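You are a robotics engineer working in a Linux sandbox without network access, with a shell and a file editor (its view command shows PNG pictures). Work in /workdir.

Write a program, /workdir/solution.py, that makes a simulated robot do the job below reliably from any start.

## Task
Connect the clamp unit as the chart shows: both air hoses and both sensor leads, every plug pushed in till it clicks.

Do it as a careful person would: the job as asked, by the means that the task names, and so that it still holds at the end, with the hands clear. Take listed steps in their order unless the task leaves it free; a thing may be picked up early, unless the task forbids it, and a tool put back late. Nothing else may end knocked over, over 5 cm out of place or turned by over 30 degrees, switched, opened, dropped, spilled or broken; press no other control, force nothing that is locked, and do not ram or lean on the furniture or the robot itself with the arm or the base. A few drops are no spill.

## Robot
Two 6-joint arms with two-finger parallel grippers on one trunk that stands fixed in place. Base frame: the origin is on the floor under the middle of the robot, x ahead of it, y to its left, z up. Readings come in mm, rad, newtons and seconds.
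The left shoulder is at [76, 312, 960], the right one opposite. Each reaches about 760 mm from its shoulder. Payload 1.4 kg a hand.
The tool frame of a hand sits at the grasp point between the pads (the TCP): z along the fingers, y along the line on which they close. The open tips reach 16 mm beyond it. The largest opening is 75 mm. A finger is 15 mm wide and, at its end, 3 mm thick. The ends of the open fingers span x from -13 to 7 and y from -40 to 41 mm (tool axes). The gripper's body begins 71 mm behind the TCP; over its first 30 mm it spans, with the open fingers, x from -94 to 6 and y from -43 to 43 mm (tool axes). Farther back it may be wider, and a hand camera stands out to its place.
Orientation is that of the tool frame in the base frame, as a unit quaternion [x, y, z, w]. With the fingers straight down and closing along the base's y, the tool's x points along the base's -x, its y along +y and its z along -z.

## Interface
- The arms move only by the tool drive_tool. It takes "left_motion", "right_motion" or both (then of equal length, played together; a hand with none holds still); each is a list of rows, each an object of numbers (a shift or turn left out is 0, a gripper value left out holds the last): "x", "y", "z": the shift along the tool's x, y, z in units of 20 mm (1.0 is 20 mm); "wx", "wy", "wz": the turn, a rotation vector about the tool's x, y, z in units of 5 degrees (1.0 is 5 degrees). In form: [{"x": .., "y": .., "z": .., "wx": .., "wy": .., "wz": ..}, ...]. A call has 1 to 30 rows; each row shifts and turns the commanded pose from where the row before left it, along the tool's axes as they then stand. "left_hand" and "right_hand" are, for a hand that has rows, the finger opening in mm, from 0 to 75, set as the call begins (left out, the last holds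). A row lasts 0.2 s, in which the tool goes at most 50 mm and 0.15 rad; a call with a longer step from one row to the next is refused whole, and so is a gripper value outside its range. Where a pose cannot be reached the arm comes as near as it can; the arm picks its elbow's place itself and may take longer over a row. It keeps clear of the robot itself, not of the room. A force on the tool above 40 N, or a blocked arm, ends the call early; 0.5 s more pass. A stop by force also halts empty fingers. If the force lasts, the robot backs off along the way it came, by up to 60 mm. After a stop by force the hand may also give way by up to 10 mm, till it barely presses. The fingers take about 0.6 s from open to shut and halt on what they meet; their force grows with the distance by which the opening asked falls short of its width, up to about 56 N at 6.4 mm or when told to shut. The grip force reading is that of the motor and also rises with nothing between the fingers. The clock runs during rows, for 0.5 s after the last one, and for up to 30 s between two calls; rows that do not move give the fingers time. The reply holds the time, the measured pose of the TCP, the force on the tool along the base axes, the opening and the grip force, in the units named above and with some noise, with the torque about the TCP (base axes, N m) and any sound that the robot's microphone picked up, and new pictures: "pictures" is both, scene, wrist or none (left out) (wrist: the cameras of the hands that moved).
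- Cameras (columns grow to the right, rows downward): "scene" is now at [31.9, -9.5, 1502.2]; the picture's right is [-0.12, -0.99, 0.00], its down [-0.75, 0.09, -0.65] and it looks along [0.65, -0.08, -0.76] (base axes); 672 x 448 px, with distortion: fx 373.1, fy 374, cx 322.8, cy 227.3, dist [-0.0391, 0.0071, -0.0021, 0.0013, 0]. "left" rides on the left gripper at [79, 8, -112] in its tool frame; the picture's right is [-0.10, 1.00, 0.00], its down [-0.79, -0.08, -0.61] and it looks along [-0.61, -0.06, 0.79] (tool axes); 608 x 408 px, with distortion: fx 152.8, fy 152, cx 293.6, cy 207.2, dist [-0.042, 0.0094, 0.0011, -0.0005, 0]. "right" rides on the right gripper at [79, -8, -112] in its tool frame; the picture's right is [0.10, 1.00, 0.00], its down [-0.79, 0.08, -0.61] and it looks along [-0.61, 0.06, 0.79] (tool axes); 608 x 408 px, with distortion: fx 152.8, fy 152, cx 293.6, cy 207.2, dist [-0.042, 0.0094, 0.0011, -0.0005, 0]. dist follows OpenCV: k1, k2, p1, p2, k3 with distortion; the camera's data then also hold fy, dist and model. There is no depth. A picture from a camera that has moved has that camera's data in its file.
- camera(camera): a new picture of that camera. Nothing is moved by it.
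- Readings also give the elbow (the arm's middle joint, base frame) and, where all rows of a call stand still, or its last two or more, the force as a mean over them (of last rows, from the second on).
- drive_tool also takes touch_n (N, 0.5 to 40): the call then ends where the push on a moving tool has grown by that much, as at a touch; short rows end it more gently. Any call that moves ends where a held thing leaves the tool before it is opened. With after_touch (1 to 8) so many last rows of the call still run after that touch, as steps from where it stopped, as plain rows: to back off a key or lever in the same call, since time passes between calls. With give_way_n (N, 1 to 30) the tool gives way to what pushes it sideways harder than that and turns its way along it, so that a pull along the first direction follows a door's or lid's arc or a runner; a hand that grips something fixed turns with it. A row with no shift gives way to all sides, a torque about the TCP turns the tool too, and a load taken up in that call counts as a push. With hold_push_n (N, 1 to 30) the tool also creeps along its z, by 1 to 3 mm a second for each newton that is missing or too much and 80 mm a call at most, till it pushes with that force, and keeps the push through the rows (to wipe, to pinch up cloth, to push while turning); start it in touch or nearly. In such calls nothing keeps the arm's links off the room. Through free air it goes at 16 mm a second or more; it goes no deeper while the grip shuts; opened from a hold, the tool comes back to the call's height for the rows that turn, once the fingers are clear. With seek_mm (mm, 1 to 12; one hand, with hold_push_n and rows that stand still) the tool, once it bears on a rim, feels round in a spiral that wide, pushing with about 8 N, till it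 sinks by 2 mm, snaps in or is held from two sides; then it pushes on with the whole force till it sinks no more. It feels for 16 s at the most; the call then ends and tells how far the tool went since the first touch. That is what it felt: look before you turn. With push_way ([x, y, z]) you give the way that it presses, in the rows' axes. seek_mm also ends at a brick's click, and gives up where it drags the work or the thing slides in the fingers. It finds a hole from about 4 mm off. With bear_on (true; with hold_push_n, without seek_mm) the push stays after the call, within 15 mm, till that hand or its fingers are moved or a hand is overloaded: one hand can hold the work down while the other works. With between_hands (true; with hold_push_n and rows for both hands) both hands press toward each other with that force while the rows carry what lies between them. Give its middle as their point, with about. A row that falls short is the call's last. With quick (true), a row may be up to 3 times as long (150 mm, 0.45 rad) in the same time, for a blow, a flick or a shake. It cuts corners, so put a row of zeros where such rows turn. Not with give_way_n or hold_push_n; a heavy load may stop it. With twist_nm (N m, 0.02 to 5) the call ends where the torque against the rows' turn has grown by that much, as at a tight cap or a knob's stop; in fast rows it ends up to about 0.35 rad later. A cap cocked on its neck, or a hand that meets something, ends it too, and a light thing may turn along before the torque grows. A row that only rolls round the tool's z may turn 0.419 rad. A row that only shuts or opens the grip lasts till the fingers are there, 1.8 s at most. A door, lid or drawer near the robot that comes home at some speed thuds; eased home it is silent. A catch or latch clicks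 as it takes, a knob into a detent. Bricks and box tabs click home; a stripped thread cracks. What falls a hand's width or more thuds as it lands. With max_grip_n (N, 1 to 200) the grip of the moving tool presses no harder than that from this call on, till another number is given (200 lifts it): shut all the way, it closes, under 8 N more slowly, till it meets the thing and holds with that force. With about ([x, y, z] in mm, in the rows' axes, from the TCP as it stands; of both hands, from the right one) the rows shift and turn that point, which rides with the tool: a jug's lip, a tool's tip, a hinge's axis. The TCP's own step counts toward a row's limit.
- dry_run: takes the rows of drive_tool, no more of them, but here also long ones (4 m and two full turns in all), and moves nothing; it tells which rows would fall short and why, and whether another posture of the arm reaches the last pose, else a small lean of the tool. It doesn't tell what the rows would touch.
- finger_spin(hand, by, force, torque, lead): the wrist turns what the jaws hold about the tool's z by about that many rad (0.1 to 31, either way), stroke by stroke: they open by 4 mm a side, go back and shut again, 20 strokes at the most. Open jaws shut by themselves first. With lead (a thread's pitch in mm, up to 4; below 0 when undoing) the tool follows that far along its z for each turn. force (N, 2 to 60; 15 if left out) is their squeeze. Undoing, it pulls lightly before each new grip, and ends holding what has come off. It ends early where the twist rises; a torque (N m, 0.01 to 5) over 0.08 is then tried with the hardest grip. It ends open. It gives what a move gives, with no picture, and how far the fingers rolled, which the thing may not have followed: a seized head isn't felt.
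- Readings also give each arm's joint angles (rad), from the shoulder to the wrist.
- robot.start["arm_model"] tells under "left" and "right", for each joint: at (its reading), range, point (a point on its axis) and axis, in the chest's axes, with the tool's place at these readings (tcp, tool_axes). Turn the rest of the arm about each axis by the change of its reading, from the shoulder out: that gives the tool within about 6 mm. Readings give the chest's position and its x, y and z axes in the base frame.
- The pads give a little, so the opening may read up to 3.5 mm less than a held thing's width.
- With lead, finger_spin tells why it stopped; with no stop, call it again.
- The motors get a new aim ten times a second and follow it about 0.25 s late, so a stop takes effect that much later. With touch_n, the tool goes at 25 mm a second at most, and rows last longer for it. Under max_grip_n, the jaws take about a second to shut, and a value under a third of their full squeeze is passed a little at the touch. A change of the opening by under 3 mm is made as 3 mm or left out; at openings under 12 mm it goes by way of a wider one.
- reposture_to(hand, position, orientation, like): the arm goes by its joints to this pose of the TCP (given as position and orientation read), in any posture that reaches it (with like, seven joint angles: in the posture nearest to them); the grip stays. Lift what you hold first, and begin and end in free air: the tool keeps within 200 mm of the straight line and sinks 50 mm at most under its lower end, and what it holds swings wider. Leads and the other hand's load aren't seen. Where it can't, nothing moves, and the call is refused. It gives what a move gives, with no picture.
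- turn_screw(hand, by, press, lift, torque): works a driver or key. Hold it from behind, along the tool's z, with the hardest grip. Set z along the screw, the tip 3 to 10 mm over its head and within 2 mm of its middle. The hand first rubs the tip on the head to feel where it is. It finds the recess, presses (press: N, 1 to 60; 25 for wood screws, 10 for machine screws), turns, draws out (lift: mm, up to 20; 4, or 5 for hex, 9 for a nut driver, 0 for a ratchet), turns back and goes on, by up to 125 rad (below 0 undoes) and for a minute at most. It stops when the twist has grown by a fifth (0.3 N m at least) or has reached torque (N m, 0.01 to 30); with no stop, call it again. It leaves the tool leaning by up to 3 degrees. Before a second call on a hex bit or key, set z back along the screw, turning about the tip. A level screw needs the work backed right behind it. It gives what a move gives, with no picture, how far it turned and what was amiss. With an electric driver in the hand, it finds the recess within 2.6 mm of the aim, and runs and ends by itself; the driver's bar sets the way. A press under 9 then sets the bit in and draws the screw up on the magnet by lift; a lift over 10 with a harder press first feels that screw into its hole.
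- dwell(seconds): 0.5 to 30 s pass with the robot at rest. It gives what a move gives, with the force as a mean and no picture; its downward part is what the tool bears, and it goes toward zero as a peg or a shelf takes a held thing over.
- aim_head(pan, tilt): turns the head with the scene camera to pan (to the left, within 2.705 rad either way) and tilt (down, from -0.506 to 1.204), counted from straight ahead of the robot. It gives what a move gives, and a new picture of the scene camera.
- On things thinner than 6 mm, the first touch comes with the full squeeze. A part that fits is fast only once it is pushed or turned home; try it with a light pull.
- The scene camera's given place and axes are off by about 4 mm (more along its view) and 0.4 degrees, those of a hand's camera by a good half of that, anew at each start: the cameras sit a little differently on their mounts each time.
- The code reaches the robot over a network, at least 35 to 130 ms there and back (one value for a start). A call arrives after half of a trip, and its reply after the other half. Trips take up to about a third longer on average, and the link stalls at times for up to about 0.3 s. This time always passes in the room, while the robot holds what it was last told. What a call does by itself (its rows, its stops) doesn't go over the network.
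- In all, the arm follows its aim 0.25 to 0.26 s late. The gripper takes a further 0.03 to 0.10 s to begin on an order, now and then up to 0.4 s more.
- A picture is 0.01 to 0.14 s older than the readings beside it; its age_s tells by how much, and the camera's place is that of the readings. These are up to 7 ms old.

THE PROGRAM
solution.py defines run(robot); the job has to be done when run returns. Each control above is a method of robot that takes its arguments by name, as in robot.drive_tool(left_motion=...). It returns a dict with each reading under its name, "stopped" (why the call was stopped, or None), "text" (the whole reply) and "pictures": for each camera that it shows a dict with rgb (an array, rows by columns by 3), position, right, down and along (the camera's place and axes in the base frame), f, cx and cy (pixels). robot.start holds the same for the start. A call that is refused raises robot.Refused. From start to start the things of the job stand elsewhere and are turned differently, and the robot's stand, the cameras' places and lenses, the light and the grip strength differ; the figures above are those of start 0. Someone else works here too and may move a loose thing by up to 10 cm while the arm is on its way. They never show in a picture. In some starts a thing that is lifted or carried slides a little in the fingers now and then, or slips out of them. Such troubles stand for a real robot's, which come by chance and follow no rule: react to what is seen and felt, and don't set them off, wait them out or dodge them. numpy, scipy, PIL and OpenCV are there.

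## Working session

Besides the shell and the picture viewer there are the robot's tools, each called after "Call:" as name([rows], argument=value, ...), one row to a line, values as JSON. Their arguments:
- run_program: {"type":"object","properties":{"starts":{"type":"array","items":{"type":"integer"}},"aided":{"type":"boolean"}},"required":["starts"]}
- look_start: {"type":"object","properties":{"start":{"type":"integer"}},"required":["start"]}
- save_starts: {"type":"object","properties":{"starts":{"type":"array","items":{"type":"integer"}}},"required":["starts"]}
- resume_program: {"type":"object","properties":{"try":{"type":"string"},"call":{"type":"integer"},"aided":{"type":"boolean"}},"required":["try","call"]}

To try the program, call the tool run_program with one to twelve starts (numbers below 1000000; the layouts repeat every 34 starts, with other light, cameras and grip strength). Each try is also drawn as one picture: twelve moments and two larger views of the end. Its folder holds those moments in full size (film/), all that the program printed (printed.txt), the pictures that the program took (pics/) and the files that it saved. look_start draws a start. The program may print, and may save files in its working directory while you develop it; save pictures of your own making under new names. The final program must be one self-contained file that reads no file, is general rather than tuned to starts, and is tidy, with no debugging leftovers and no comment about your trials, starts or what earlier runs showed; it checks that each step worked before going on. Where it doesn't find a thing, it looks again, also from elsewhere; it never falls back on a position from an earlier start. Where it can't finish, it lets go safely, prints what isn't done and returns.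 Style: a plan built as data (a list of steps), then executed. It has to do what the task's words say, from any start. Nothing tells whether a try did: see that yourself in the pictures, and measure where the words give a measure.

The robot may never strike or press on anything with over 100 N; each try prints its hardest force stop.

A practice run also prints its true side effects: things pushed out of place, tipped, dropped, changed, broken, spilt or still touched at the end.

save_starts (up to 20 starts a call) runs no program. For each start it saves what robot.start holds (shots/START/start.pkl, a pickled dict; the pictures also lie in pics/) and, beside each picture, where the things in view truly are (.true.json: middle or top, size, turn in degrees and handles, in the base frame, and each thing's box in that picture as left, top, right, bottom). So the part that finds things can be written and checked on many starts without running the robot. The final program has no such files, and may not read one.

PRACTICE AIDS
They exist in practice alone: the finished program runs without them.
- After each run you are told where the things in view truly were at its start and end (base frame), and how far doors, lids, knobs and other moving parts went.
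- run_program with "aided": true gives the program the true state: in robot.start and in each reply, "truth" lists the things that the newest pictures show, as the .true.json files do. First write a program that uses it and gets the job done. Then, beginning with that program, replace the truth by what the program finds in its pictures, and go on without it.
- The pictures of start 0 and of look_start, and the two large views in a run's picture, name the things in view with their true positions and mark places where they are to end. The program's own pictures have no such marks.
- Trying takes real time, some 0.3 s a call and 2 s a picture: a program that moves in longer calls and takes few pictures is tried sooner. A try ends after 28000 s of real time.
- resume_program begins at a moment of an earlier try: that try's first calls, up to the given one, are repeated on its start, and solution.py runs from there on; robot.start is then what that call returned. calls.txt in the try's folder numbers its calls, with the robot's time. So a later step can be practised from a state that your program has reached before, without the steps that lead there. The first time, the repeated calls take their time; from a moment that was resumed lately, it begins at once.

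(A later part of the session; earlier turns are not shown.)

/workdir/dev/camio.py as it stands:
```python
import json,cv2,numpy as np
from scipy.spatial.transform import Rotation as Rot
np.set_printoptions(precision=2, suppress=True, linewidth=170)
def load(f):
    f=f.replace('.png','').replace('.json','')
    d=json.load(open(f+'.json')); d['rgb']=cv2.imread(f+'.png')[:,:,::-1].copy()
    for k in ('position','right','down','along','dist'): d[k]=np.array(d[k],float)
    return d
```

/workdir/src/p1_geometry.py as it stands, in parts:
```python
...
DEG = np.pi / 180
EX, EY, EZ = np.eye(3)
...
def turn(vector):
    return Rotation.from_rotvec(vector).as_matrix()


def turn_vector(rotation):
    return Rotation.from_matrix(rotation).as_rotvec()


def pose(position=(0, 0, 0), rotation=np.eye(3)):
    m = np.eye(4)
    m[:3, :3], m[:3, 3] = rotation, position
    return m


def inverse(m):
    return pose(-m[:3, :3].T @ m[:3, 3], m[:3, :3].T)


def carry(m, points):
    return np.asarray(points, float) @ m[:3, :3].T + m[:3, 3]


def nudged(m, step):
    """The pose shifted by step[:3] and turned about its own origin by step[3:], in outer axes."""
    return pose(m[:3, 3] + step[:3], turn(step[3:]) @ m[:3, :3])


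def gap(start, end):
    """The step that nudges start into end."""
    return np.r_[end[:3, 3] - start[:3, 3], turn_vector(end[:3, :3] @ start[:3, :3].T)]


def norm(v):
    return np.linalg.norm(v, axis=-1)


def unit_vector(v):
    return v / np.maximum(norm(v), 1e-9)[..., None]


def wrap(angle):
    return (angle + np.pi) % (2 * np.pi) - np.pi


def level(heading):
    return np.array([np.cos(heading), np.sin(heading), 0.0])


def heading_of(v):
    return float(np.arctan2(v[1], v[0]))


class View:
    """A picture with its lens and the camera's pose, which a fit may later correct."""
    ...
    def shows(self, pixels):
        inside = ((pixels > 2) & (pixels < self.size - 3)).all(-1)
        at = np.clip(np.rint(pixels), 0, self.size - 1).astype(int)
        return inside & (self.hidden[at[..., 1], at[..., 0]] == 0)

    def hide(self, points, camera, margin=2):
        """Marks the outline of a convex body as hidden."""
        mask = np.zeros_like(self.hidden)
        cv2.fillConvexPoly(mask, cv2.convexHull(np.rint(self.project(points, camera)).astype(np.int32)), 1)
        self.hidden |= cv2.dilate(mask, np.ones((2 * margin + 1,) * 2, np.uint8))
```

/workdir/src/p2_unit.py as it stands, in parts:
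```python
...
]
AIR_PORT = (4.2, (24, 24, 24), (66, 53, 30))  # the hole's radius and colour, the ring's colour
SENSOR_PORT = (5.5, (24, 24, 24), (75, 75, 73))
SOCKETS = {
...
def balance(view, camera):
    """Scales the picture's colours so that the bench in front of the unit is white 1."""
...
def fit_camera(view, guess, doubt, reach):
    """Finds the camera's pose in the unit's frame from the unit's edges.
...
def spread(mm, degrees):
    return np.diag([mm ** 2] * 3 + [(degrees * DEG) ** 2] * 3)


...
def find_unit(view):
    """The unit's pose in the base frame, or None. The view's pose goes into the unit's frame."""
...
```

View /workdir/tmp/a.png

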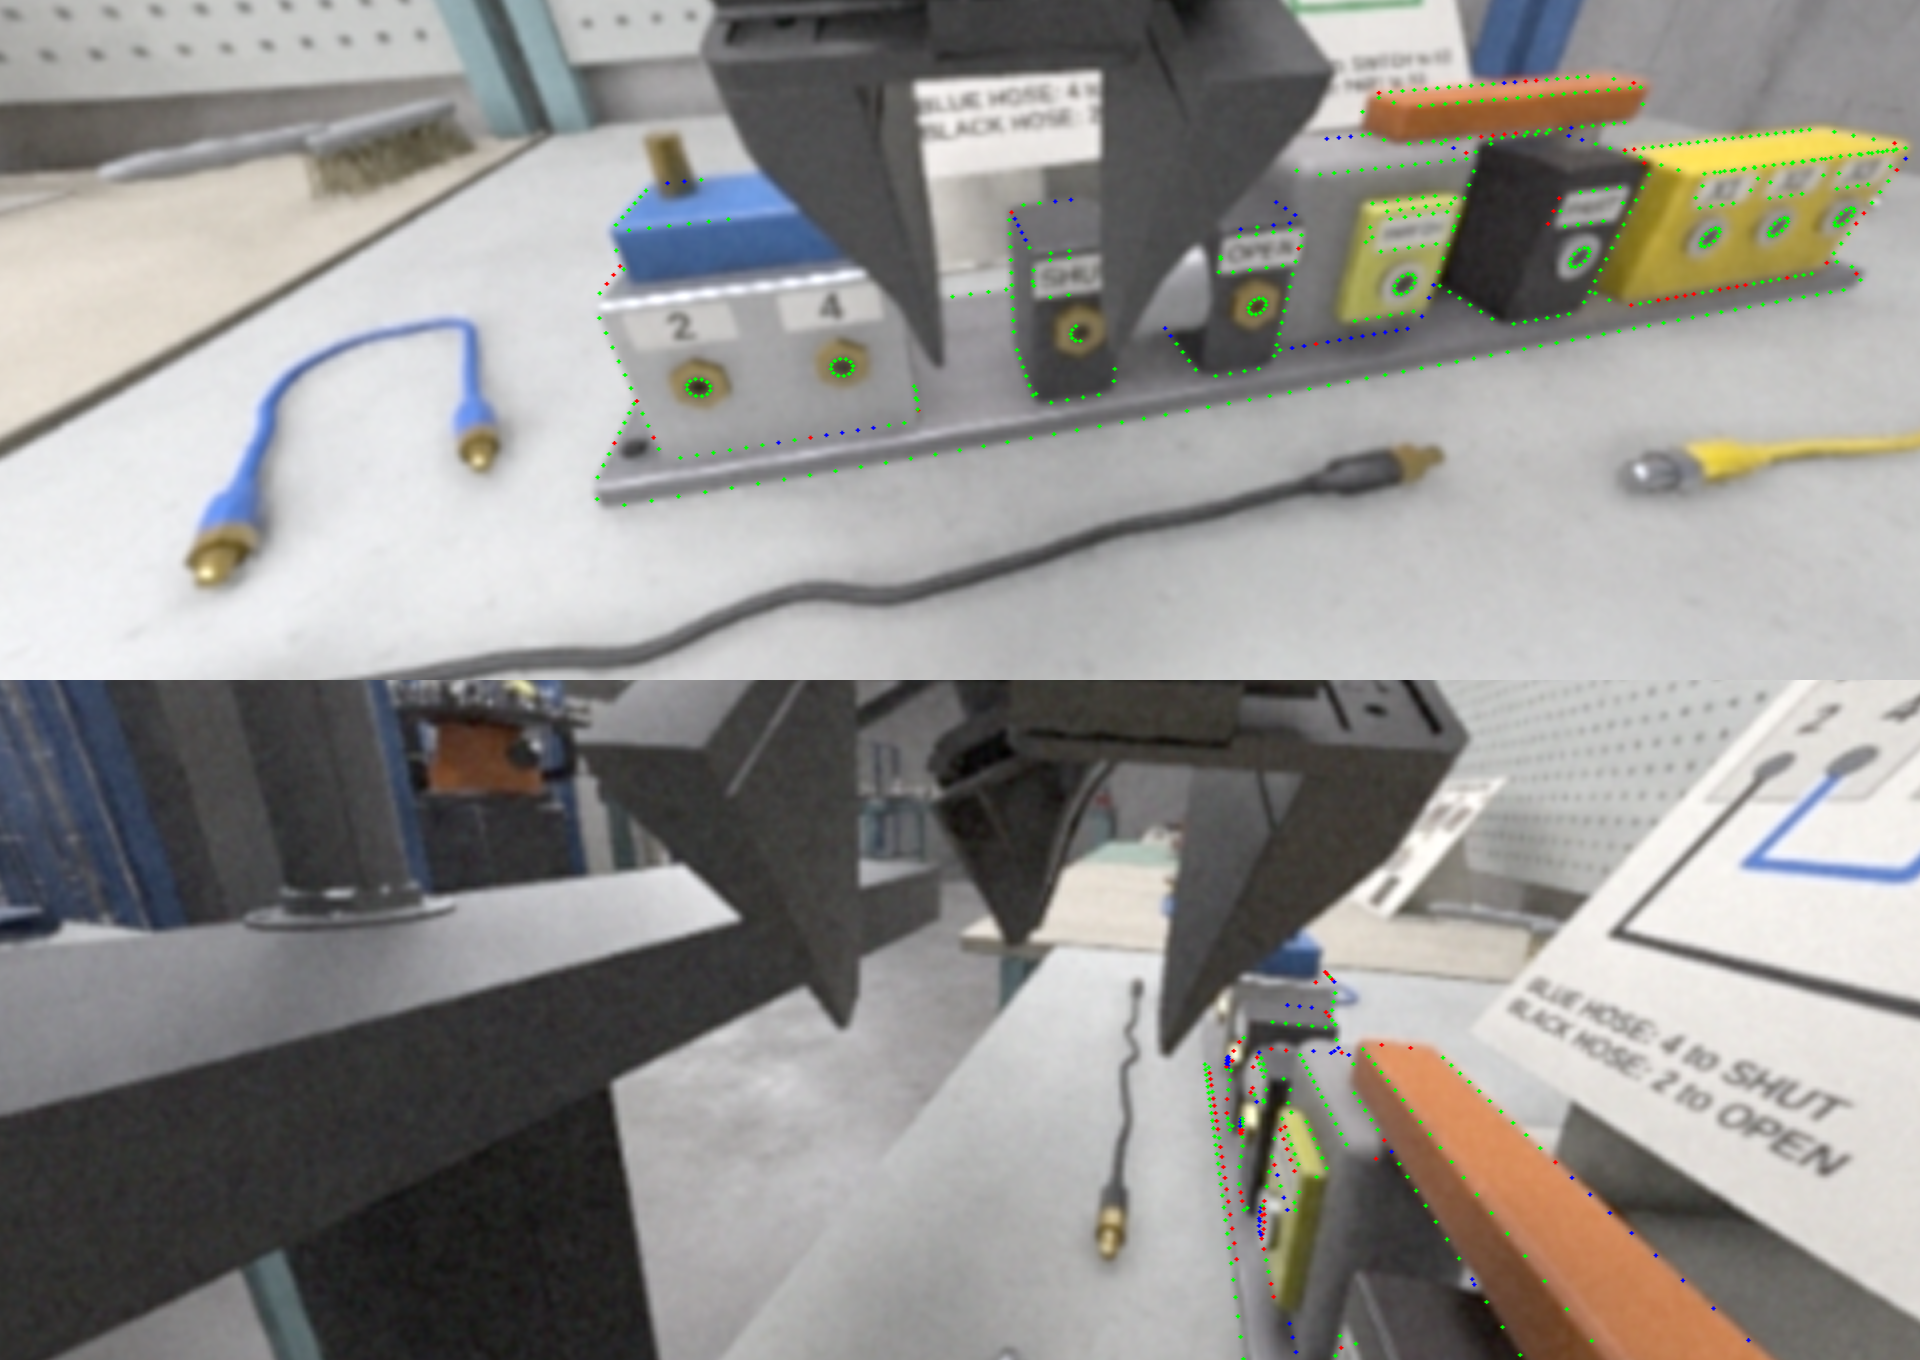

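```bash
cd /workdir; python3 - <<'E'
import re
s=open('src/p2_unit.py').read()
new=[[0,105,-324.7,324.7,0,11],[6.6,71.4,200.5,299.4,12.5,86],[17.3,62,209.3,291.2,85.5,105.5],[6.5,53,118,151.8,11.8,83.4],[6.5,53,42.8,76.7,11.8,83.4],[15.4,56,-42.5,39.5,12.5,98.8],[6.1,14.7,-31.5,11.5,30.2,83.6],[6.5,53,-131.2,-84.1,11.8,91.6],[22.8,46.4,-133.3,-6.4,105.1,120.8],[6.1,41.6,-300.4,-159.6,11,82.7],
[6,6.5,117.6,152.3,64.8,80.7],[6,6.5,42.4,77.4,64.8,80.7],[5.6,6.1,-29.5,9.4,65.2,80.2],[6,6.5,-122.8,-87.4,64.8,81.2],[5.6,6.1,-202.3,-167.7,64.7,82.6],[5.6,6.1,-247.3,-212.7,64.7,82.6],[5.6,6.1,-292.3,-257.7,64.7,82.6]]
it=iter(new)
s=re.sub(r'^    \(\((?:-?[\d.]+, ){5}-?[\d.]+\)',lambda m:'    ('+str(tuple(next(it))),s,flags=re.M)
s=re.sub(r'\(\(2, (-?[\d.]+), 50\)',r'((1.5, \1, 49.7)',s).replace('AIR_PORT = (4.2','AIR_PORT = (3.95').replace('SENSOR_PORT = (5.5','SENSOR_PORT = (5.05')
open('src/p2_unit.py','w').write(s)
E
cat > dev/kin.py <<'E'
import sys; sys.path.insert(0,'dev')
exec(open('dev/t_track.py').read().split("if __name__")[0])
np.set_printoptions(precision=2,suppress=True,linewidth=200)
J6=[0,1,3,4,5,6]
def fk(m,q):
    M=pose([0,0,960]); ax=[];pt=[]
    for j,k in enumerate(J6):
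        a=unit_vector(np.array(m['axis'][k])); p=np.array(m['point'][k]); ax.append(M[:3,:3]@a); pt.append(carry(M,p))
        R=turn(a*(q[j]-m['at'][k])); M=M@pose(p-R@p,R)
    u,_,v=np.linalg.svd(np.array(m['tool_axes']).T)
    return M@pose(m['tcp'],u@v),np.array(ax),np.array(pt)
if __name__=='__main__':
  DB=pickle.load(open('tmp/db.pkl','rb'))
  for run in ['runs/005_start4','runs/005_start26']:
    st=pickle.load(open('shots/%s/start.pkl'%run.split('start')[1],'rb')); log=pickle.load(open(run+'/log.pkl','rb'))
    for h in ('left','right'):
        print(run,h)
        for d in DB:
            if d[0]!=run or d[1]!=h: continue
            r=d[3]; q=np.array(r[h+'_joint angles'])[J6]; tool=pose(r[h+'_position'],Rotation.from_quat(r[h+'_orientation']).as_matrix())
            F,ax,pt=fk(st['arm_model'][h],q); v=View(load(d[2])); true=d[4]@d[5]@inverse(v.given)@tool
            J=np.vstack([np.cross(ax,F[:3,3]-pt).T,ax.T]); e=gap(tool,true)
            i=[k for k,l in enumerate(log) if l[2]['time_s']==r['time_s']][0] if 0 else [k for k,l in enumerate(log) if l[2].get('time_s')==r['time_s']][0]
            c=pose(*log[i][3][h]); lag=np.linalg.solve(J,gap(tool,c))
            print(q,'fk %.1f'%norm(gap(F,tool)[:3]),'e',(e*[1,1,1,57,57,57]).round(1),'dq',(np.linalg.solve(J,e)/DEG).round(1),'lag',(lag/DEG).round(1))
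E
export OMP_NUM_THREADS=1 OPENBLAS_NUM_THREADS=1; python3 dev/t_track.py >/dev/null; python3 dev/kin.py
```

```text
runs/005_start4 left
[ 0.01  0.27  2.3   0.15  1.53 -0.08] fk 0.1 e [-0.4 11.4  5.6 -0.5 -1.6  1.1] dq [-2.3 -1.9  1.4 -1.  -0.9 -0.9] lag [-0.1  0.2 -0.1 -0.8  0.3  0.6]
[0.13 0.15 2.24 0.31 1.6  0.07] fk 0.5 e [ 0.6 10.   5.2 -0.5 -1.4  1. ] dq [-2.  -1.8  1.2 -0.8 -0.7 -0.8] lag [ 0.1 -0.1 -0.4  0.9  0.8  0.9]
[0.14 0.2  2.39 0.16 1.62 0.12] fk 0.4 e [-0.3 11.1  5.3 -0.5 -1.7  1.1] dq [-2.3 -2.4  1.9 -1.4 -0.7 -1. ] lag [-0.2  0.1  0.2 -1.   0.4  0.4]
[ 0.26 -0.02  2.28  0.47  1.68  0.24] fk 0.6 e [ 1.5  9.5  5.5 -0.7 -1.5  1.1] dq [-2.1 -2.1  1.  -0.6 -0.6 -0.8] lag [-0.3 -0.5  0.1  0.6  0.3  0.3]
[0.32 0.19 2.27 0.35 1.68 0.33] fk 0.4 e [ 0.5 10.5  5.3 -0.6 -1.4  1.1] dq [-2.  -2.4  1.8 -1.  -0.4 -0.8] lag [ 0.   0.4 -0.5 -0.3  0.5  0.5]
[0.49 0.15 2.4  0.12 1.71 0.29] fk 0.4 e [ 0.4 10.2  5.6 -0.8 -1.   1.2] dq [-1.9 -2.5  1.8 -0.6 -0.5 -0.5] lag [ 0.2 -0.2 -0.1 -0.5  0.8 -0.5]
[0.46 0.34 1.97 0.5  1.69 0.31] fk 0.5 e [ 2.   8.2  4.4 -0.7 -1.5  0.9] dq [-1.3 -2.   2.  -1.7 -0.1 -0.3] lag [ 0.   0.3 -0.4  1.3 -0.4  0.4]
[0.55 0.34 1.82 0.76 1.93 1.02] fk 0.2 e [ 0.3  7.1  3.7 -0.6 -1.6  1. ] dq [-0.8 -2.3  2.5 -1.9  0.3  0.2] lag [ 0.2  0.1 -0.1  0.6  0.6  0.9]
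[0.58 0.49 1.88 0.6  1.74 0.69] fk 0.6 e [ 1.8  9.9  3.  -0.6 -1.6  1.3] dq [-1.3 -2.3  2.9 -2.2  0.4 -0. ] lag [ 0.   0.1 -0.1 -0.6 -0.6 -0.8]
[0.74 0.4  2.07 0.33 1.87 0.68] fk 0.5 e [ 0.4  9.5  3.3 -0.9 -1.   1.1] dq [-1.1 -2.3  2.9 -1.9 -0.  -0. ] lag [-0.1 -0.2 -0.1 -0.8  0.6 -0.6]
[0.8  0.46 2.   0.36 1.88 0.75] fk 0.4 e [ 0.9  9.   3.8 -1.  -1.   1.1] dq [-1.  -2.3  2.9 -2.   0.1  0.1] lag [ 0.   0.1 -0.2  0.5  0.6  0.6]
[0.74 0.7  1.26 1.16 1.83 1.49] fk 0.4 e [-0.1  3.9  1.  -0.4 -1.7  0.8] dq [-0.1 -2.3  3.6 -2.6  0.8  0.8] lag [-0.   0.2 -0.1  0.5 -0.5  0.8]
[0.8  0.64 1.45 0.93 1.74 0.92] fk 0.7 e [ 3.   8.5  0.9 -0.5 -1.   1.3] dq [-1.  -2.   3.1 -2.1  0.4  0.3] lag [ 0.2 -0.3 -0.1 -0.4 -0.2 -0.9]
runs/005_start4 right
[-0.19  0.11  2.37  0.21  1.43 -0.29] fk 0.5 e [ 3.8  7.3 -4.1 -0.6  2.8  1.1] dq [ 2.1  2.8 -3.   2.8  1.4  0.5] lag [-0.2  0.3  0.1 -0.7 -0.5  0.3]
[-0.09  0.02  2.29  0.36  1.49 -0.15] fk 0.5 e [ 4.4  6.4 -4.6 -0.7  3.2  1.2] dq [ 1.8  3.7 -3.6  3.   1.1  0.1] lag [-0.1 -0.2  0.1  0.5  0.4  0.5]
[-0.05  0.17  2.46  0.04  1.6   0.06] fk 0.6 e [ 2.8  5.4 -3.5 -0.8  3.3  1.3] dq [ 1.6  2.9 -3.8  4.2  1.1 -0.1] lag [-0.   0.2 -0.2 -0.2  0.4  0.3]
[ 0.12  0.13  2.08  0.72  1.52 -0.27] fk 0.4 e [ 6.1  2.6 -2.4 -1.1  2.4  1.1] dq [ 0.9  3.8 -3.8  2.6  0.8 -0.5] lag [ 0.1  0.2 -0.3  0.8 -0.4 -0.6]
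[0.11 0.16 2.43 0.09 1.59 0.04] fk 0.4 e [ 2.9  3.6 -4.2 -1.4  2.9  1.5] dq [ 1.1  3.1 -3.6  3.6  0.8 -0.8] lag [ 0.2  0.   0.  -0.4  0.7  0.8]
[0.22 0.29 2.21 0.25 1.67 0.25] fk 0.3 e [ 3.3  1.4 -3.8 -1.7  2.8  1.5] dq [ 0.6  3.1 -4.   3.8  0.6 -1.3] lag [-0.   0.3 -0.3  1.   0.4  0.6]
[0.32 0.47 1.99 0.51 1.67 0.47] fk 0.4 e [ 3.4 -1.3 -1.2 -2.1  2.8  1.4] dq [ 0.2  3.1 -4.7  4.7  0.9 -1.3] lag [-0.1  0.3 -0.5  1.  -0.6  0.6]
[0.36 0.22 2.01 0.52 1.63 0.13] fk 0.6 e [ 4.9 -1.4 -5.3 -2.4  2.9  1. ] dq [ 0.   4.  -4.4  3.9  0.7 -1.4] lag [ 0.1 -0.8  0.3 -0.1 -0.5 -0.6]
[0.46 0.2  2.14 0.4  1.73 0.38] fk 0.6 e [ 4.5 -2.2 -5.2 -2.6  2.9  1.4] dq [-0.3  3.8 -4.2  3.9  0.3 -2. ] lag [ 0.2 -0.4  0.2 -0.2  0.7  0.7]
[0.5  0.45 2.03 0.38 1.69 0.36] fk 0.2 e [ 5.  -4.9 -3.4 -2.7  2.5  1.1] dq [-0.5  3.2 -4.5  4.6  0.7 -1.9] lag [ 0.2  0.2 -0.2 -0.2 -0.5 -0.4]
[0.74 0.41 2.09 0.33 1.88 0.75] fk 0.6 e [ 5.7 -6.9 -5.7 -3.5  2.2  1.6] dq [-1.   3.1 -3.7  3.8  0.2 -3. ] lag [ 0.1 -0.6  0.3 -0.2  0.5  0.9]
[0.59 0.47 1.62 0.95 1.76 1.11] fk 0.6 e [ 3.9 -2.7 -3.2 -3.   2.7  1.7] dq [-0.2  4.  -5.3  4.8  0.8 -2. ] lag [-0.1  0.3 -0.4  0.6 -0.6  0.4]
[0.68 0.59 1.77 0.55 1.77 0.73] fk 0.3 e [ 2.1 -6.5 -2.9 -2.7  1.6  1.8] dq [-0.5  1.9 -2.8  3.3  0.6 -2.5] lag [ 0.1  0.4 -0.2 -0.1  0.5 -0.5]
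[ 0.34  0.32  1.82  0.84  0.91 -1.32] fk 0.5 e [ 8.5  2.4 -5.  -1.8  1.7  0.8] dq [ 0.4  4.2 -5.   3.6  1.  -0.8] lag [-0.2  0.  -0.1  1.2 -1.4 -1.7]
[ 0.34  0.37  1.75  0.72  0.85 -1.14] fk 0.3 e [ 6.7  3.9 -6.9 -1.8  1.6  1.6] dq [ 0.6  4.2 -5.2  4.3  0.8 -1.8] lag [-0.3  0.3 -0.5 -0.6 -0.9  1.4]
runs/005_start26 left
[-0.08  0.09  2.49  0.1   1.46 -0.21] fk 0.5 e [-9.2  6.4  5.1  0.8  0.1 -1.6] dq [-1.3 -2.7  1.3  1.7 -0.6 -2.9] lag [-0.1  0.1  0.1 -0.7  0.4  0.7]
[0.14 0.31 2.14 0.41 1.62 0.19] fk 0.3 e [-6.6  3.7  4.6  0.5  0.  -2.1] dq [-0.3 -1.9  1.3  0.5 -0.2 -2.4] lag [-0.   0.2 -0.2  0.9  0.5  0.8]
[0.17 0.15 2.25 0.41 1.62 0.15] fk 0.4 e [-7.1  4.8  6.2  0.7  0.6 -1.4] dq [-0.4 -1.8  0.4  2.1 -0.  -1.9] lag [ 0.1 -0.3  0.   0.3 -0.1 -0.7]
[0.39 0.13 2.09 0.73 2.01 1.15] fk 0.2 e [-6.6  1.3  4.4  0.8  1.1 -1.7] dq [ 0.4 -1.  -0.   1.7  0.1 -1.5] lag [ 0.2 -0.2  0.2  0.2  0.7  0.6]
[0.33 0.26 2.18 0.31 1.73 0.37] fk 0.4 e [-5.9  3.9  3.7  0.9  0.5 -1.9] dq [-0.1 -1.4  0.7  1.1 -0.1 -2.1] lag [ 0.1  0.3 -0.3  0.1 -0.4 -0.5]
[0.45 0.08 2.29 0.3  1.75 0.36] fk 0.3 e [-4.5  4.9  5.4  1.1  1.3 -1.6] dq [-0.5 -1.  -0.9  3.2 -0.6 -2. ] lag [ 0.2 -0.3  0.1 -0.5  0.9 -0.1]
[0.52 0.36 2.06 0.5  1.69 0.46] fk 0.5 e [-2.8  5.6  6.4  0.8  0.8 -1.7] dq [-0.4 -1.  -0.3  2.2 -0.2 -2.2] lag [-0.   0.4 -0.5  0.8 -0.6  0.6]
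[0.5  0.36 1.78 0.81 1.78 0.86] fk 0.3 e [-5.   2.5  5.2  0.8  0.8 -2.1] dq [ 0.1 -0.7 -0.3  1.7 -0.1 -2.1] lag [-0.2  0.   0.   0.6  0.4  0.7]
[0.65 0.45 1.84 0.65 1.7  0.55] fk 0.7 e [-2.7  6.6  5.2  0.8  0.5 -1.6] dq [-0.4 -1.   0.2  1.5 -0.1 -2. ] lag [ 0.1  0.3 -0.  -0.4 -0.2 -0.4]
[0.75 0.38 1.84 0.57 1.94 0.79] fk 0.6 e [-4.3  6.1  3.   1.5  1.2 -1.7] dq [-0.2 -0.6 -0.1  1.9 -0.4 -2.1] lag [ 0.2 -0.  -0.5 -0.2  1.2  0.9]
[0.73 0.53 1.75 0.72 1.72 0.8 ] fk 0.5 e [-3.7  4.7  5.2  0.9  0.6 -2.1] dq [-0.  -0.8  0.   1.5 -0.  -2.1] lag [-0.1  0.2 -0.1  0.5 -0.5  0.2]
[ 0.75  0.54  1.56  0.61  1.57 -0.02] fk 0.5 e [-0.6  8.1  2.7  1.1  0.1 -1.3] dq [-0.5 -0.8  0.4  1.2 -0.1 -2. ] lag [-0.   0.3 -0.4 -0.2 -0.6 -0.8]
[0.85 0.65 1.62 0.52 1.89 0.73] fk 0.5 e [-3.1  6.5  2.4  1.5  0.5 -1.6] dq [-0.1 -0.8  0.5  1.2 -0.1 -2. ] lag [ 0.   0.4 -0.5  0.7  0.6  0.7]
runs/005_start26 right
[-0.27  0.1   2.25  0.47  1.45 -0.37] fk 0.7 e [ 1.  10.2 -3.4  2.6  2.7 -1.2] dq [ 1.   2.6 -2.5  2.9 -1.   2.7] lag [ 0.1  0.1  0.4 -1.2 -0.3  0.8]
[-0.09  0.09  2.24  0.33  1.57  0.01] fk 0.3 e [ 0.3  7.5 -6.2  2.3  3.1 -0.7] dq [ 0.4  3.  -2.8  3.1 -1.3  1.9] lag [-0.1 -0.2  0.2 -1.   0.7  0.7]
[-0.01  0.25  2.38  0.14  1.61  0.11] fk 0.3 e [-0.9  4.8 -4.8  2.   2.7 -1.2] dq [-0.1  2.4 -2.4  2.9 -1.5  1.7] lag [-0.1  0.3  0.  -0.9  0.5  0.5]
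[ 0.01  0.1   2.15  0.51  1.35 -0.49] fk 0.5 e [-1.1  5.1 -5.6  1.8  3.2 -1.5] dq [ 0.1  2.6 -2.1  2.2 -1.1  2.2] lag [ 0.1 -0.  -0.1  0.6 -0.4 -1. ]
[ 0.19 -0.08  2.45  0.29  1.73  0.29] fk 0.4 e [ 0.1  3.5 -6.7  1.4  3.4 -0.8] dq [-0.4  3.5 -2.5  2.4 -1.6  1.3] lag [-0.2 -0.2  0.2 -0.8  0.5  0.6]
[0.25 0.12 2.4  0.28 1.71 0.35] fk 0.3 e [-0.8  1.5 -5.2  0.9  3.2 -1.3] dq [-0.6  2.8 -2.5  2.7 -1.4  1.2] lag [-0.2  0.2 -0.1 -0.  -0.5  0.3]
[0.34 0.09 2.21 0.4  1.72 0.34] fk 0.3 e [ 0.1  0.5 -7.2  0.9  3.6 -1. ] dq [-1.   3.2 -2.7  2.8 -1.8  1. ] lag [-0.1 -0.2  0.1  0.4  0.4 -0.7]
[0.35 0.26 1.92 0.75 1.65 0.33] fk 0.5 e [ 0.9 -0.5 -3.6  0.4  3.5 -1.5] dq [-1.   3.1 -3.3  3.4 -1.4  0.9] lag [ 0.1  0.5 -0.5  1.1 -0.3  0.4]
[0.43 0.25 1.95 0.61 1.69 0.35] fk 0.5 e [-0.5 -0.4 -5.9  0.4  4.  -1. ] dq [-1.   3.1 -3.2  3.6 -1.9  0.7] lag [ 0.1 -0.2  0.1 -0.6  0.8  0.5]
[0.59 0.22 2.12 0.47 1.81 0.58] fk 0.5 e [-0.2 -2.7 -6.8 -0.2  4.  -0.9] dq [-1.4  3.  -2.8  3.3 -2.1  0.2] lag [-0.1 -0.3  0.1 -0.7  0.6  0.8]
[0.67 0.24 2.06 0.48 1.78 0.51] fk 0.6 e [ 1.  -4.6 -7.  -0.5  3.5 -1.2] dq [-1.6  2.6 -2.3  2.9 -1.8  0.3] lag [-0.1  0.5 -0.6  0.9 -0.6 -0.7]
[0.74 0.23 1.99 0.55 1.81 0.56] fk 0.4 e [ 0.9 -4.9 -8.8 -0.7  3.5 -0.9] dq [-1.6  2.6 -1.9  2.4 -2.   0.1] lag [-0.  -0.3 -0.1  0.6  0.6  0.6]
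[0.71 0.47 1.67 0.74 1.84 0.83] fk 0.2 e [ 1.9 -4.5 -5.9 -0.6  4.  -0.9] dq [-1.6  3.  -3.6  4.1 -2.3 -0.1] lag [-0.1  0.4 -0.5  1.   0.4  0.7]
[ 0.34  0.32  1.83  0.84  0.9  -1.32] fk 0.8 e [-2.8 -1.7 -2.6 -0.1  4.  -1.9] dq [-0.6  1.9 -2.   2.8 -1.   1.9] lag [-0.1  0.3 -0.4  1.5 -1.1 -1.7]
[ 0.33  0.37  1.75  0.73  0.85 -1.15] fk 0.4 e [-4.  -0.6 -4.4  0.1  4.4 -0.5] dq [-0.5  2.4 -2.6  3.8 -1.5  0.7] lag [-0.1  0.4 -0.5 -0.6 -0.8  1.4]
```

```bash
cd /workdir; cat > dev/gp.py <<'E'
import sys; sys.path.insert(0,'dev')
exec(open('dev/kin.py').read().rsplit("if __name__",1)[0])
DB=pickle.load(open('tmp/db.pkl','rb')); G={}
for d in DB:
    if d[1]=='scene' or d[6]<.55: continue
    h=d[1]; r=d[3]; q=np.array(r[h+'_joint angles'])[J6]; tool=pose(r[h+'_position'],Rotation.from_quat(r[h+'_orientation']).as_matrix())
    v=View(load(d[2])); true=d[4]@d[5]@inverse(v.given)@tool
    G.setdefault((d[0],h),[]).append((q,gap(tool,true)*[1,1,1,57.3,57.3,57.3]))
from scipy.optimize import minimize
for name,cols in (('pos',[0,1,2]),('rot',[3,4,5])):
    def nll(t,show=False):
        l=np.exp(t[:6]); a,c,n=np.exp(t[6:]); tot=0; loo=[]
        for L in G.values():
            Q=np.array([x[0] for x in L])/l; E=np.array([x[1] for x in L])[:,cols]
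            K=a*a*np.exp(-.5*((Q[:,None]-Q)**2).sum(2))+c*c+n*n*np.eye(len(Q)); Ki=np.linalg.inv(K)
            tot+=.5*np.sum(E*(Ki@E))+1.5*np.linalg.slogdet(K)[1]; loo.append((Ki@E)/np.diag(Ki)[:,None])
        if show: loo=np.vstack(loo); print(name,l,a,c,n,'loo',loo.std(0),np.abs(loo).max(0))
        return tot+.05*np.sum(t**2)
    s=minimize(nll,np.zeros(9)); nll(s.x,True)
E
python3 dev/gp.py
```

```text
pos [1.12 2.84 8.47 2.11 1.58 2.73] 5.854244639161885 1.4649422502640277 0.9091928120925904 loo [1.4  1.31 1.  ] [5.52 5.23 2.6 ]
rot [1.46 3.16 5.31 6.87 3.07 4.67] 1.7605274008089753 0.254988959216531 0.2632115405349474 loo [0.19 0.31 0.47] [0.71 0.92 2.3 ]
```

```bash
cd /workdir; cat > src/p4_arm.py <<'E'


# ---------------------------------------------------------------- the arms

FINGERS_DOWN = np.diag([-1.0, 1.0, -1.0])
JOINTS = [0, 1, 3, 4, 5, 6]  # of the seven readings, those that move
FINGER_TIP = np.array([0.0, 0.0, 16.0])
ROW_MM, ROW_RAD = 20.0, 5 * DEG
STILL = {"x": 0.0}


def attitude(heading, lean):
    """The hand with its camera behind it as seen along the heading, the fingers leant forward."""
    return turn(heading * EZ) @ turn(-lean * EY) @ FINGERS_DOWN


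def hand_heading(m):
    return heading_of(np.cross(m[:3, 1], EZ))


def row_between(start, end):
    shift = start[:3, :3].T @ (end[:3, 3] - start[:3, 3]) / ROW_MM
    twist = turn_vector(start[:3, :3].T @ end[:3, :3]) / ROW_RAD
    return dict(zip(("x", "y", "z", "wx", "wy", "wz"), map(float, np.r_[shift, twist])))


class ReadingError:
    """How far the hand truly is from where it is read: a smooth function of the joint angles,
    learnt from the pictures of the unit by a Kalman filter over random waves."""

    WAVES = 120
    SIZE = np.array([6, 6, 6, 2.2 * DEG, 2.2 * DEG, 2.2 * DEG])
    ROUGHNESS = spread(1.0, 0.3)

    def __init__(self):
        rng = np.random.default_rng(0)
        self.rates = rng.normal(size=(self.WAVES // 2, 6)) / [1.2, 2.0, 2.5, 2.0, 1.5, 2.5]
        self.weights = np.zeros(6 * self.WAVES)
        self.doubt = np.eye(6 * self.WAVES)

    def basis(self, joints):
        phase = self.rates @ joints
        return np.kron(np.diag(self.SIZE), np.r_[np.cos(phase), np.sin(phase)] / np.sqrt(self.WAVES / 2))

    def at(self, joints):
        return self.basis(joints) @ self.weights

    def doubt_at(self, joints):
        basis = self.basis(joints)
        return basis @ self.doubt @ basis.T + self.ROUGHNESS

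    def learn(self, joints, error, doubt):
        before = self.doubt_at(joints)
        gain = self.doubt @ self.basis(joints).T @ np.linalg.inv(before)
        self.weights += gain @ (error - self.at(joints))
        self.doubt -= gain @ (before - doubt) @ gain.T


class Arm:
    """One arm. Its poses are in the frame that set_frame names, at first the base frame."""

    def __init__(self, robot, name):
        self.robot, self.name = robot, name
        self.side = 1 if name == "left" else -1
        self.reply = robot.start
        model = robot.start["arm_model"][name]
        self.axes = unit_vector(np.array(model["axis"])[JOINTS])
        self.pivots, self.zero, self.limits = (np.array(model[k])[JOINTS] for k in ("point", "at", "range"))
        u, _, v = np.linalg.svd(np.array(model["tool_axes"]).T)
        self.tool = pose(model["tcp"], u @ v)
        self.frame = np.eye(4)
        self.mount = inverse(self.read) @ View(robot.start["pictures"][name]).given
        self.chest = pose(robot.start["chest position"], np.array(robot.start["chest axes"]).T)
        self.command = self.read
        self.error = ReadingError()

    def set_frame(self, frame):
        change = inverse(frame) @ inverse(self.frame)
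        self.frame, self.chest, self.command = inverse(frame), change @ self.chest, change @ self.command

    def reading(self, what):
        return self.reply[f"{self.name}_{what}"]

    @property
    def joints(self):
        return np.array(self.reading("joint angles"))[JOINTS]

    @property
    def read(self):
        return self.frame @ pose(self.reading("position"), Rotation.from_quat(self.reading("orientation")).as_matrix())

    @property
    def where(self):
        """The best guess at the hand's true pose."""
        return nudged(self.read, self.error.at(self.joints))

    @property
    def shoulder(self):
        return carry(self.chest, self.pivots[0])

    def forward(self, joints):
        """The hand's pose at these joint angles, and its rates of change with them."""
        m, axes, pivots = self.chest, [], []
        for axis, pivot, rotation in zip(self.axes, self.pivots, turn(self.axes * (joints - self.zero)[:, None])):
            axes.append(m[:3, :3] @ axis)
            pivots.append(carry(m, pivot))
            m = m @ pose(pivot - rotation @ pivot, rotation)
        m = m @ self.tool
        return m, np.vstack([np.cross(axes, m[:3, 3] - pivots).T, np.transpose(axes)])

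    def solve(self, target):
        """The joint angles that reach the pose, and how far in rad they stay from their limits."""
        bearing = heading_of(target[:3, 3] - self.shoulder)
        joints = np.array([-self.side * bearing, 0.4, 1.9, 0.5, np.pi / 2,
                           self.side * wrap(hand_heading(target) - bearing)])
        for _ in range(25):
            m, rates = self.forward(joints)
            miss = gap(m, target)
            if norm(miss[:3]) < 0.05 and norm(miss[3:]) < 0.001:
                return joints, float(min((joints - self.limits[:, 0]).min(), (self.limits[:, 1] - joints).min(),
                                         (joints[2] - 0.45) / 2))
            step = np.linalg.lstsq(rates, miss, rcond=None)[0]
            joints = joints + step / max(1.0, np.abs(step).max() / 0.4)
        return joints, -1.0

    def reading_for(self, target):
        """What the readings will show when the hand is truly at the target."""
        joints, room = self.solve(target)
        return nudged(target, -self.error.at(joints if room > -1 else self.joints))

    def path(self, start, end, stride):
        """Poses from start to end, turning the way round that the wrist allows."""
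        headings = []
        for m in (start, end):
            bearing = heading_of(m[:3, 3] - self.shoulder)
            headings.append(bearing + wrap(hand_heading(m) - bearing))
        swing = (headings[1] - headings[0]) * EZ
        rest = turn_vector(start[:3, :3].T @ turn(-swing) @ end[:3, :3])
        shift = end[:3, 3] - start[:3, 3]
        count = int(max(norm(shift) / stride, (norm(swing) + norm(rest)) / min(0.14, stride / 200))) + 1
        return [pose(start[:3, 3] + t * shift, turn(t * swing) @ start[:3, :3] @ turn(t * rest))
                for t in np.arange(1, count + 1) / count]

    def drive(self, rows, opening=None, **options):
        options[f"{self.name}_motion"] = rows
        if opening is not None:
            options[f"{self.name}_hand"] = float(opening)
        self.reply = self.robot.drive_tool(**options)
        if self.reply["stopped"]:
            self.command = self.read
        return self.reply

    def follow(self, aims, stride=35, settle=1, opening=None, picture=False, **options):
        """Commands the hand through poses given as readings."""
        poses = [self.command]
        for aim in aims:
            poses += self.path(poses[-1], aim, stride)
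        poses += poses[-1:] * settle
        for first in range(0, len(poses) - 1, 30):
            part = poses[first:first + 31]
            self.command = part[-1]
            if picture and first + 31 >= len(poses):
                options["pictures"] = "wrist"
            self.drive([row_between(a, b) for a, b in zip(part, part[1:])], opening, **options)
            if self.reply["stopped"]:
                break
        return self.reply

    def move(self, *targets, **options):
        return self.follow([self.reading_for(target) for target in targets], **options)

    def look(self):
        """A new picture from the hand's camera, its pose corrected by the unit where that shows."""
        picture = self.reply.get("pictures", {}).get(self.name)
        if picture is None:
            picture = self.robot.camera(camera=self.name)["pictures"][self.name]
        view = View(picture)
        half = self.reading("width") / 2
        finger = np.array([(-6, 0, 16), (5, 0, 16), (5, 3, 16), (-6, 3, 16), (4, 0, -55), (4, 30, -58),
                           (-60, 0, -55), (-60, 30, -62), (4, 30, -75)]) + half * EY
        for body in (finger, finger * [1, -1, 1], [(x, y, z) for x in (0, -90) for y in (-42, 42) for z in (-62, -200)]):
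            view.hide(np.array(body, float), self.mount, 3)
        view.pose = self.where @ self.mount
        lever = np.eye(6)
        lever[:3, 3:] = np.cross(view.pose[:3, 3] - self.where[:3, 3], np.eye(3))
        view.doubt = lever @ self.error.doubt_at(self.joints) @ lever.T
        balance(view, view.pose)
        reach = np.clip(3.5 * view.focal[0] * np.sqrt(view.doubt[3:, 3:].diagonal().max()), 4.5, 20)
        camera, doubt, share = fit_camera(view, view.pose, view.doubt, reach)
        view.anchored = share > 0.5
        view.share = share
        if view.anchored:
            view.pose, view.doubt = camera, doubt
            back = np.linalg.inv(lever)
            self.error.learn(self.joints, gap(self.read, camera @ inverse(self.mount)), back @ doubt @ back.T)
        view.hand = view.pose @ inverse(self.mount)
        return view
E
cat > dev/dbg.py <<'E'


# ================= development only
import pickle as _pk, time as _tm
np.set_printoptions(precision=2, suppress=True, linewidth=200)
_LOG = []
def say(*a):
    with open('dbg.txt', 'a') as f: print(*a, file=f)
def deg6(e): return np.round(np.asarray(e) * [1, 1, 1, 1 / DEG, 1 / DEG, 1 / DEG], 1)
class Spy:
    def __init__(s, robot): s.r = robot; s.start = robot.start; s.Refused = robot.Refused; s.n = 0; s.truth = robot.start.get('truth')
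    def __getattr__(s, name):
        def call(**k):
            rep = getattr(s.r, name)(**k); s.n += 1
            if rep.get('truth'): s.truth = rep['truth']
            _LOG.append((name, k, {a: b for a, b in rep.items() if a != 'pictures'}))
            for c, p in rep.get('pictures', {}).items():
                _pk.dump({a: b for a, b in p.items() if a != 'rgb'}, open(f'c{s.n:03d}_{c}.pk', 'wb'))
            return rep
        return call
def dump_log(): _pk.dump(_LOG, open('log.pkl', 'wb'))
def extra(rep): return [l for l in rep['text'].split('\n') if not any(l.startswith(p) for p in ('left_', 'right_', 'chest', 'head', 'time_s', 'left joints', 'right joints'))]
def show(arm, tag=''):
    r = arm.reply
    say(arm.robot.n, tag, 't', r['time_s'], 'at', arm.where[:3, 3], 'lag', deg6(gap(arm.command, arm.read)), 'F', arm.reading('contact_force'), 'w', arm.reading('width'), arm.reading('gripper_force'), extra(r))
def true_plugs(robot, unit, colour):
    return [(carry(inverse(unit), t['centre']), t['yaw'], t['tilt']) for t in robot.truth if 'plug' in t['name'] and colour in t['name']]
E
cat > dev/x1.py <<'E'
def run(robot):
    robot = Spy(robot)
    try:
        arms = {n: Arm(robot, n) for n in ('left', 'right')}
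        for a in arms.values(): a.move(pose([230, a.side * 470, 1000], attitude(0, 0)))
        view = View(robot.aim_head(pan=0.0, tilt=1.0)['pictures']['scene'])
        U = find_unit(view); say(U[:3, 3]); say(robot.truth)
        for a in arms.values(): a.set_frame(U)
        P = sorted(true_plugs(robot, U, 'black'), key=lambda p: -p[0][1])
        a = arms['left']; L = 28 * DEG
        for y in (275, 150):
            a.move(pose([-70, y, 90], attitude(0, L)), opening=35, picture=True); v = a.look(); show(a, 'cal %.2f' % v.share)
        c, yaw, _ = P[0]; h = (yaw + 90) * DEG; R = attitude(h, L)
        def at(z, s=-4): return pose(np.r_[(c + s * level(h))[:2], z] - R @ FINGER_TIP, R)
        a.move(at(60), picture=True); v = a.look(); show(a, 'hover %.2f' % v.share)
        a.move(at(20), picture=True); v = a.look(); show(a, 'low %.2f' % v.share)
        a.move(at(-10), touch_n=3, picture=True, settle=0, stride=5); show(a, 'touch'); say('tip', carry(a.where, FINGER_TIP))
        v = a.look(); show(a, '%.2f' % v.share)
        a.drive([STILL] * 3, opening=0, pictures='wrist'); show(a, 'shut'); say(true_plugs(robot, U, 'black'), a.where)
        a.move(at(45), picture=True); v = a.look(); show(a, 'lift'); say(true_plugs(robot, U, 'black'), a.where)
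        R = attitude(0, L)
        def ins(x, z=49.7): return pose(np.array([x - 33, 275, z - 7.5 + 1.5]) - R @ FINGER_TIP, R)
        for x in (-60, -20, -6):
            a.move(ins(x), picture=True); v = a.look(); show(a, 'front %.2f' % v.share); say(true_plugs(robot, U, 'black'), deg6(gap(ins(x), v.hand)))
        for i in range(3):
            a.follow([nudged(a.command, gap(v.hand, ins(x)))], picture=True); v = a.look(); show(a, 'trim %.2f' % v.share); say(true_plugs(robot, U, 'black'), deg6(gap(ins(x), v.hand)))
        for i in range(14):
            a.follow([nudged(a.command, np.r_[3, 0, 0, 0, 0, 0])], picture=i % 2 == 1); show(a, 'push')
            if i % 2: v = a.look(); say(true_plugs(robot, U, 'black'), deg6(gap(ins(1.5), v.hand)))
    finally: dump_log()
E
cat > build.sh <<'E'
#!/bin/bash
cd /workdir; cat "$@" > solution.py; python3 -c "import ast;ast.parse(open('solution.py').read())"
E
chmod +x build.sh; ./build.sh src/p1_geometry.py src/p2_unit.py src/p4_arm.py dev/dbg.py dev/x1.py
```

```text
(no output)
```

Call:
run_program(starts=[5], aided=true)

```text
start 5: the program ran to its end; ended at 50 s after 30 calls; force stops 0; side effects: cu black a is still touched; picture: runs/006_start5/film.png
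truly, at the start (base frame, mm): blue air hose middle [553.0, 425.0, 744.0]; blue hose plug middle [452.0, 401.0, 747.0], turned -55.0 degrees; blue hose plug middle [495.0, 339.0, 747.0], turned -55.0 degrees; black air hose middle [344.0, 190.0, 744.0]; black hose plug middle [362.0, 379.0, 747.0], turned -5.0 degrees; black hose plug middle [327.0, 2.0, 747.0], turned -5.0 degrees; yellow sensor lead middle [318.0, -306.0, 744.0]; yellow sensor plug middle [322.0, -116.0, 747.0], turned -1.0 degrees; yellow sensor plug middle [314.0, -495.0, 747.0], turned -1.0 degrees; green sensor lead middle [631.0, -476.0, 744.0]; green sensor plug middle [530.0, -448.0, 747.0], turned -84.0 degrees; green sensor plug middle [538.0, -524.0, 747.0], turned -84.0 degrees
truly, at the end (base frame, mm): blue air hose middle [553.0, 425.0, 744.0]; blue hose plug middle [452.0, 401.0, 747.0], turned -55.0 degrees; blue hose plug middle [495.0, 339.0, 747.0], turned -55.0 degrees; black air hose middle [312.0, 102.0, 752.0]; black hose plug middle [438.0, 195.0, 784.0], turned -68.0 degrees; black hose plug middle [289.0, -72.0, 747.0], turned 10.0 degrees; yellow sensor lead middle [318.0, -306.0, 744.0]; yellow sensor plug middle [322.0, -116.0, 747.0], turned -1.0 degrees; yellow sensor plug middle [314.0, -495.0, 747.0], turned -1.0 degrees; green sensor lead middle [631.0, -476.0, 744.0]; green sensor plug middle [530.0, -448.0, 747.0], turned -84.0 degrees; green sensor plug middle [538.0, -524.0, 747.0], turned -84.0 degrees
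```

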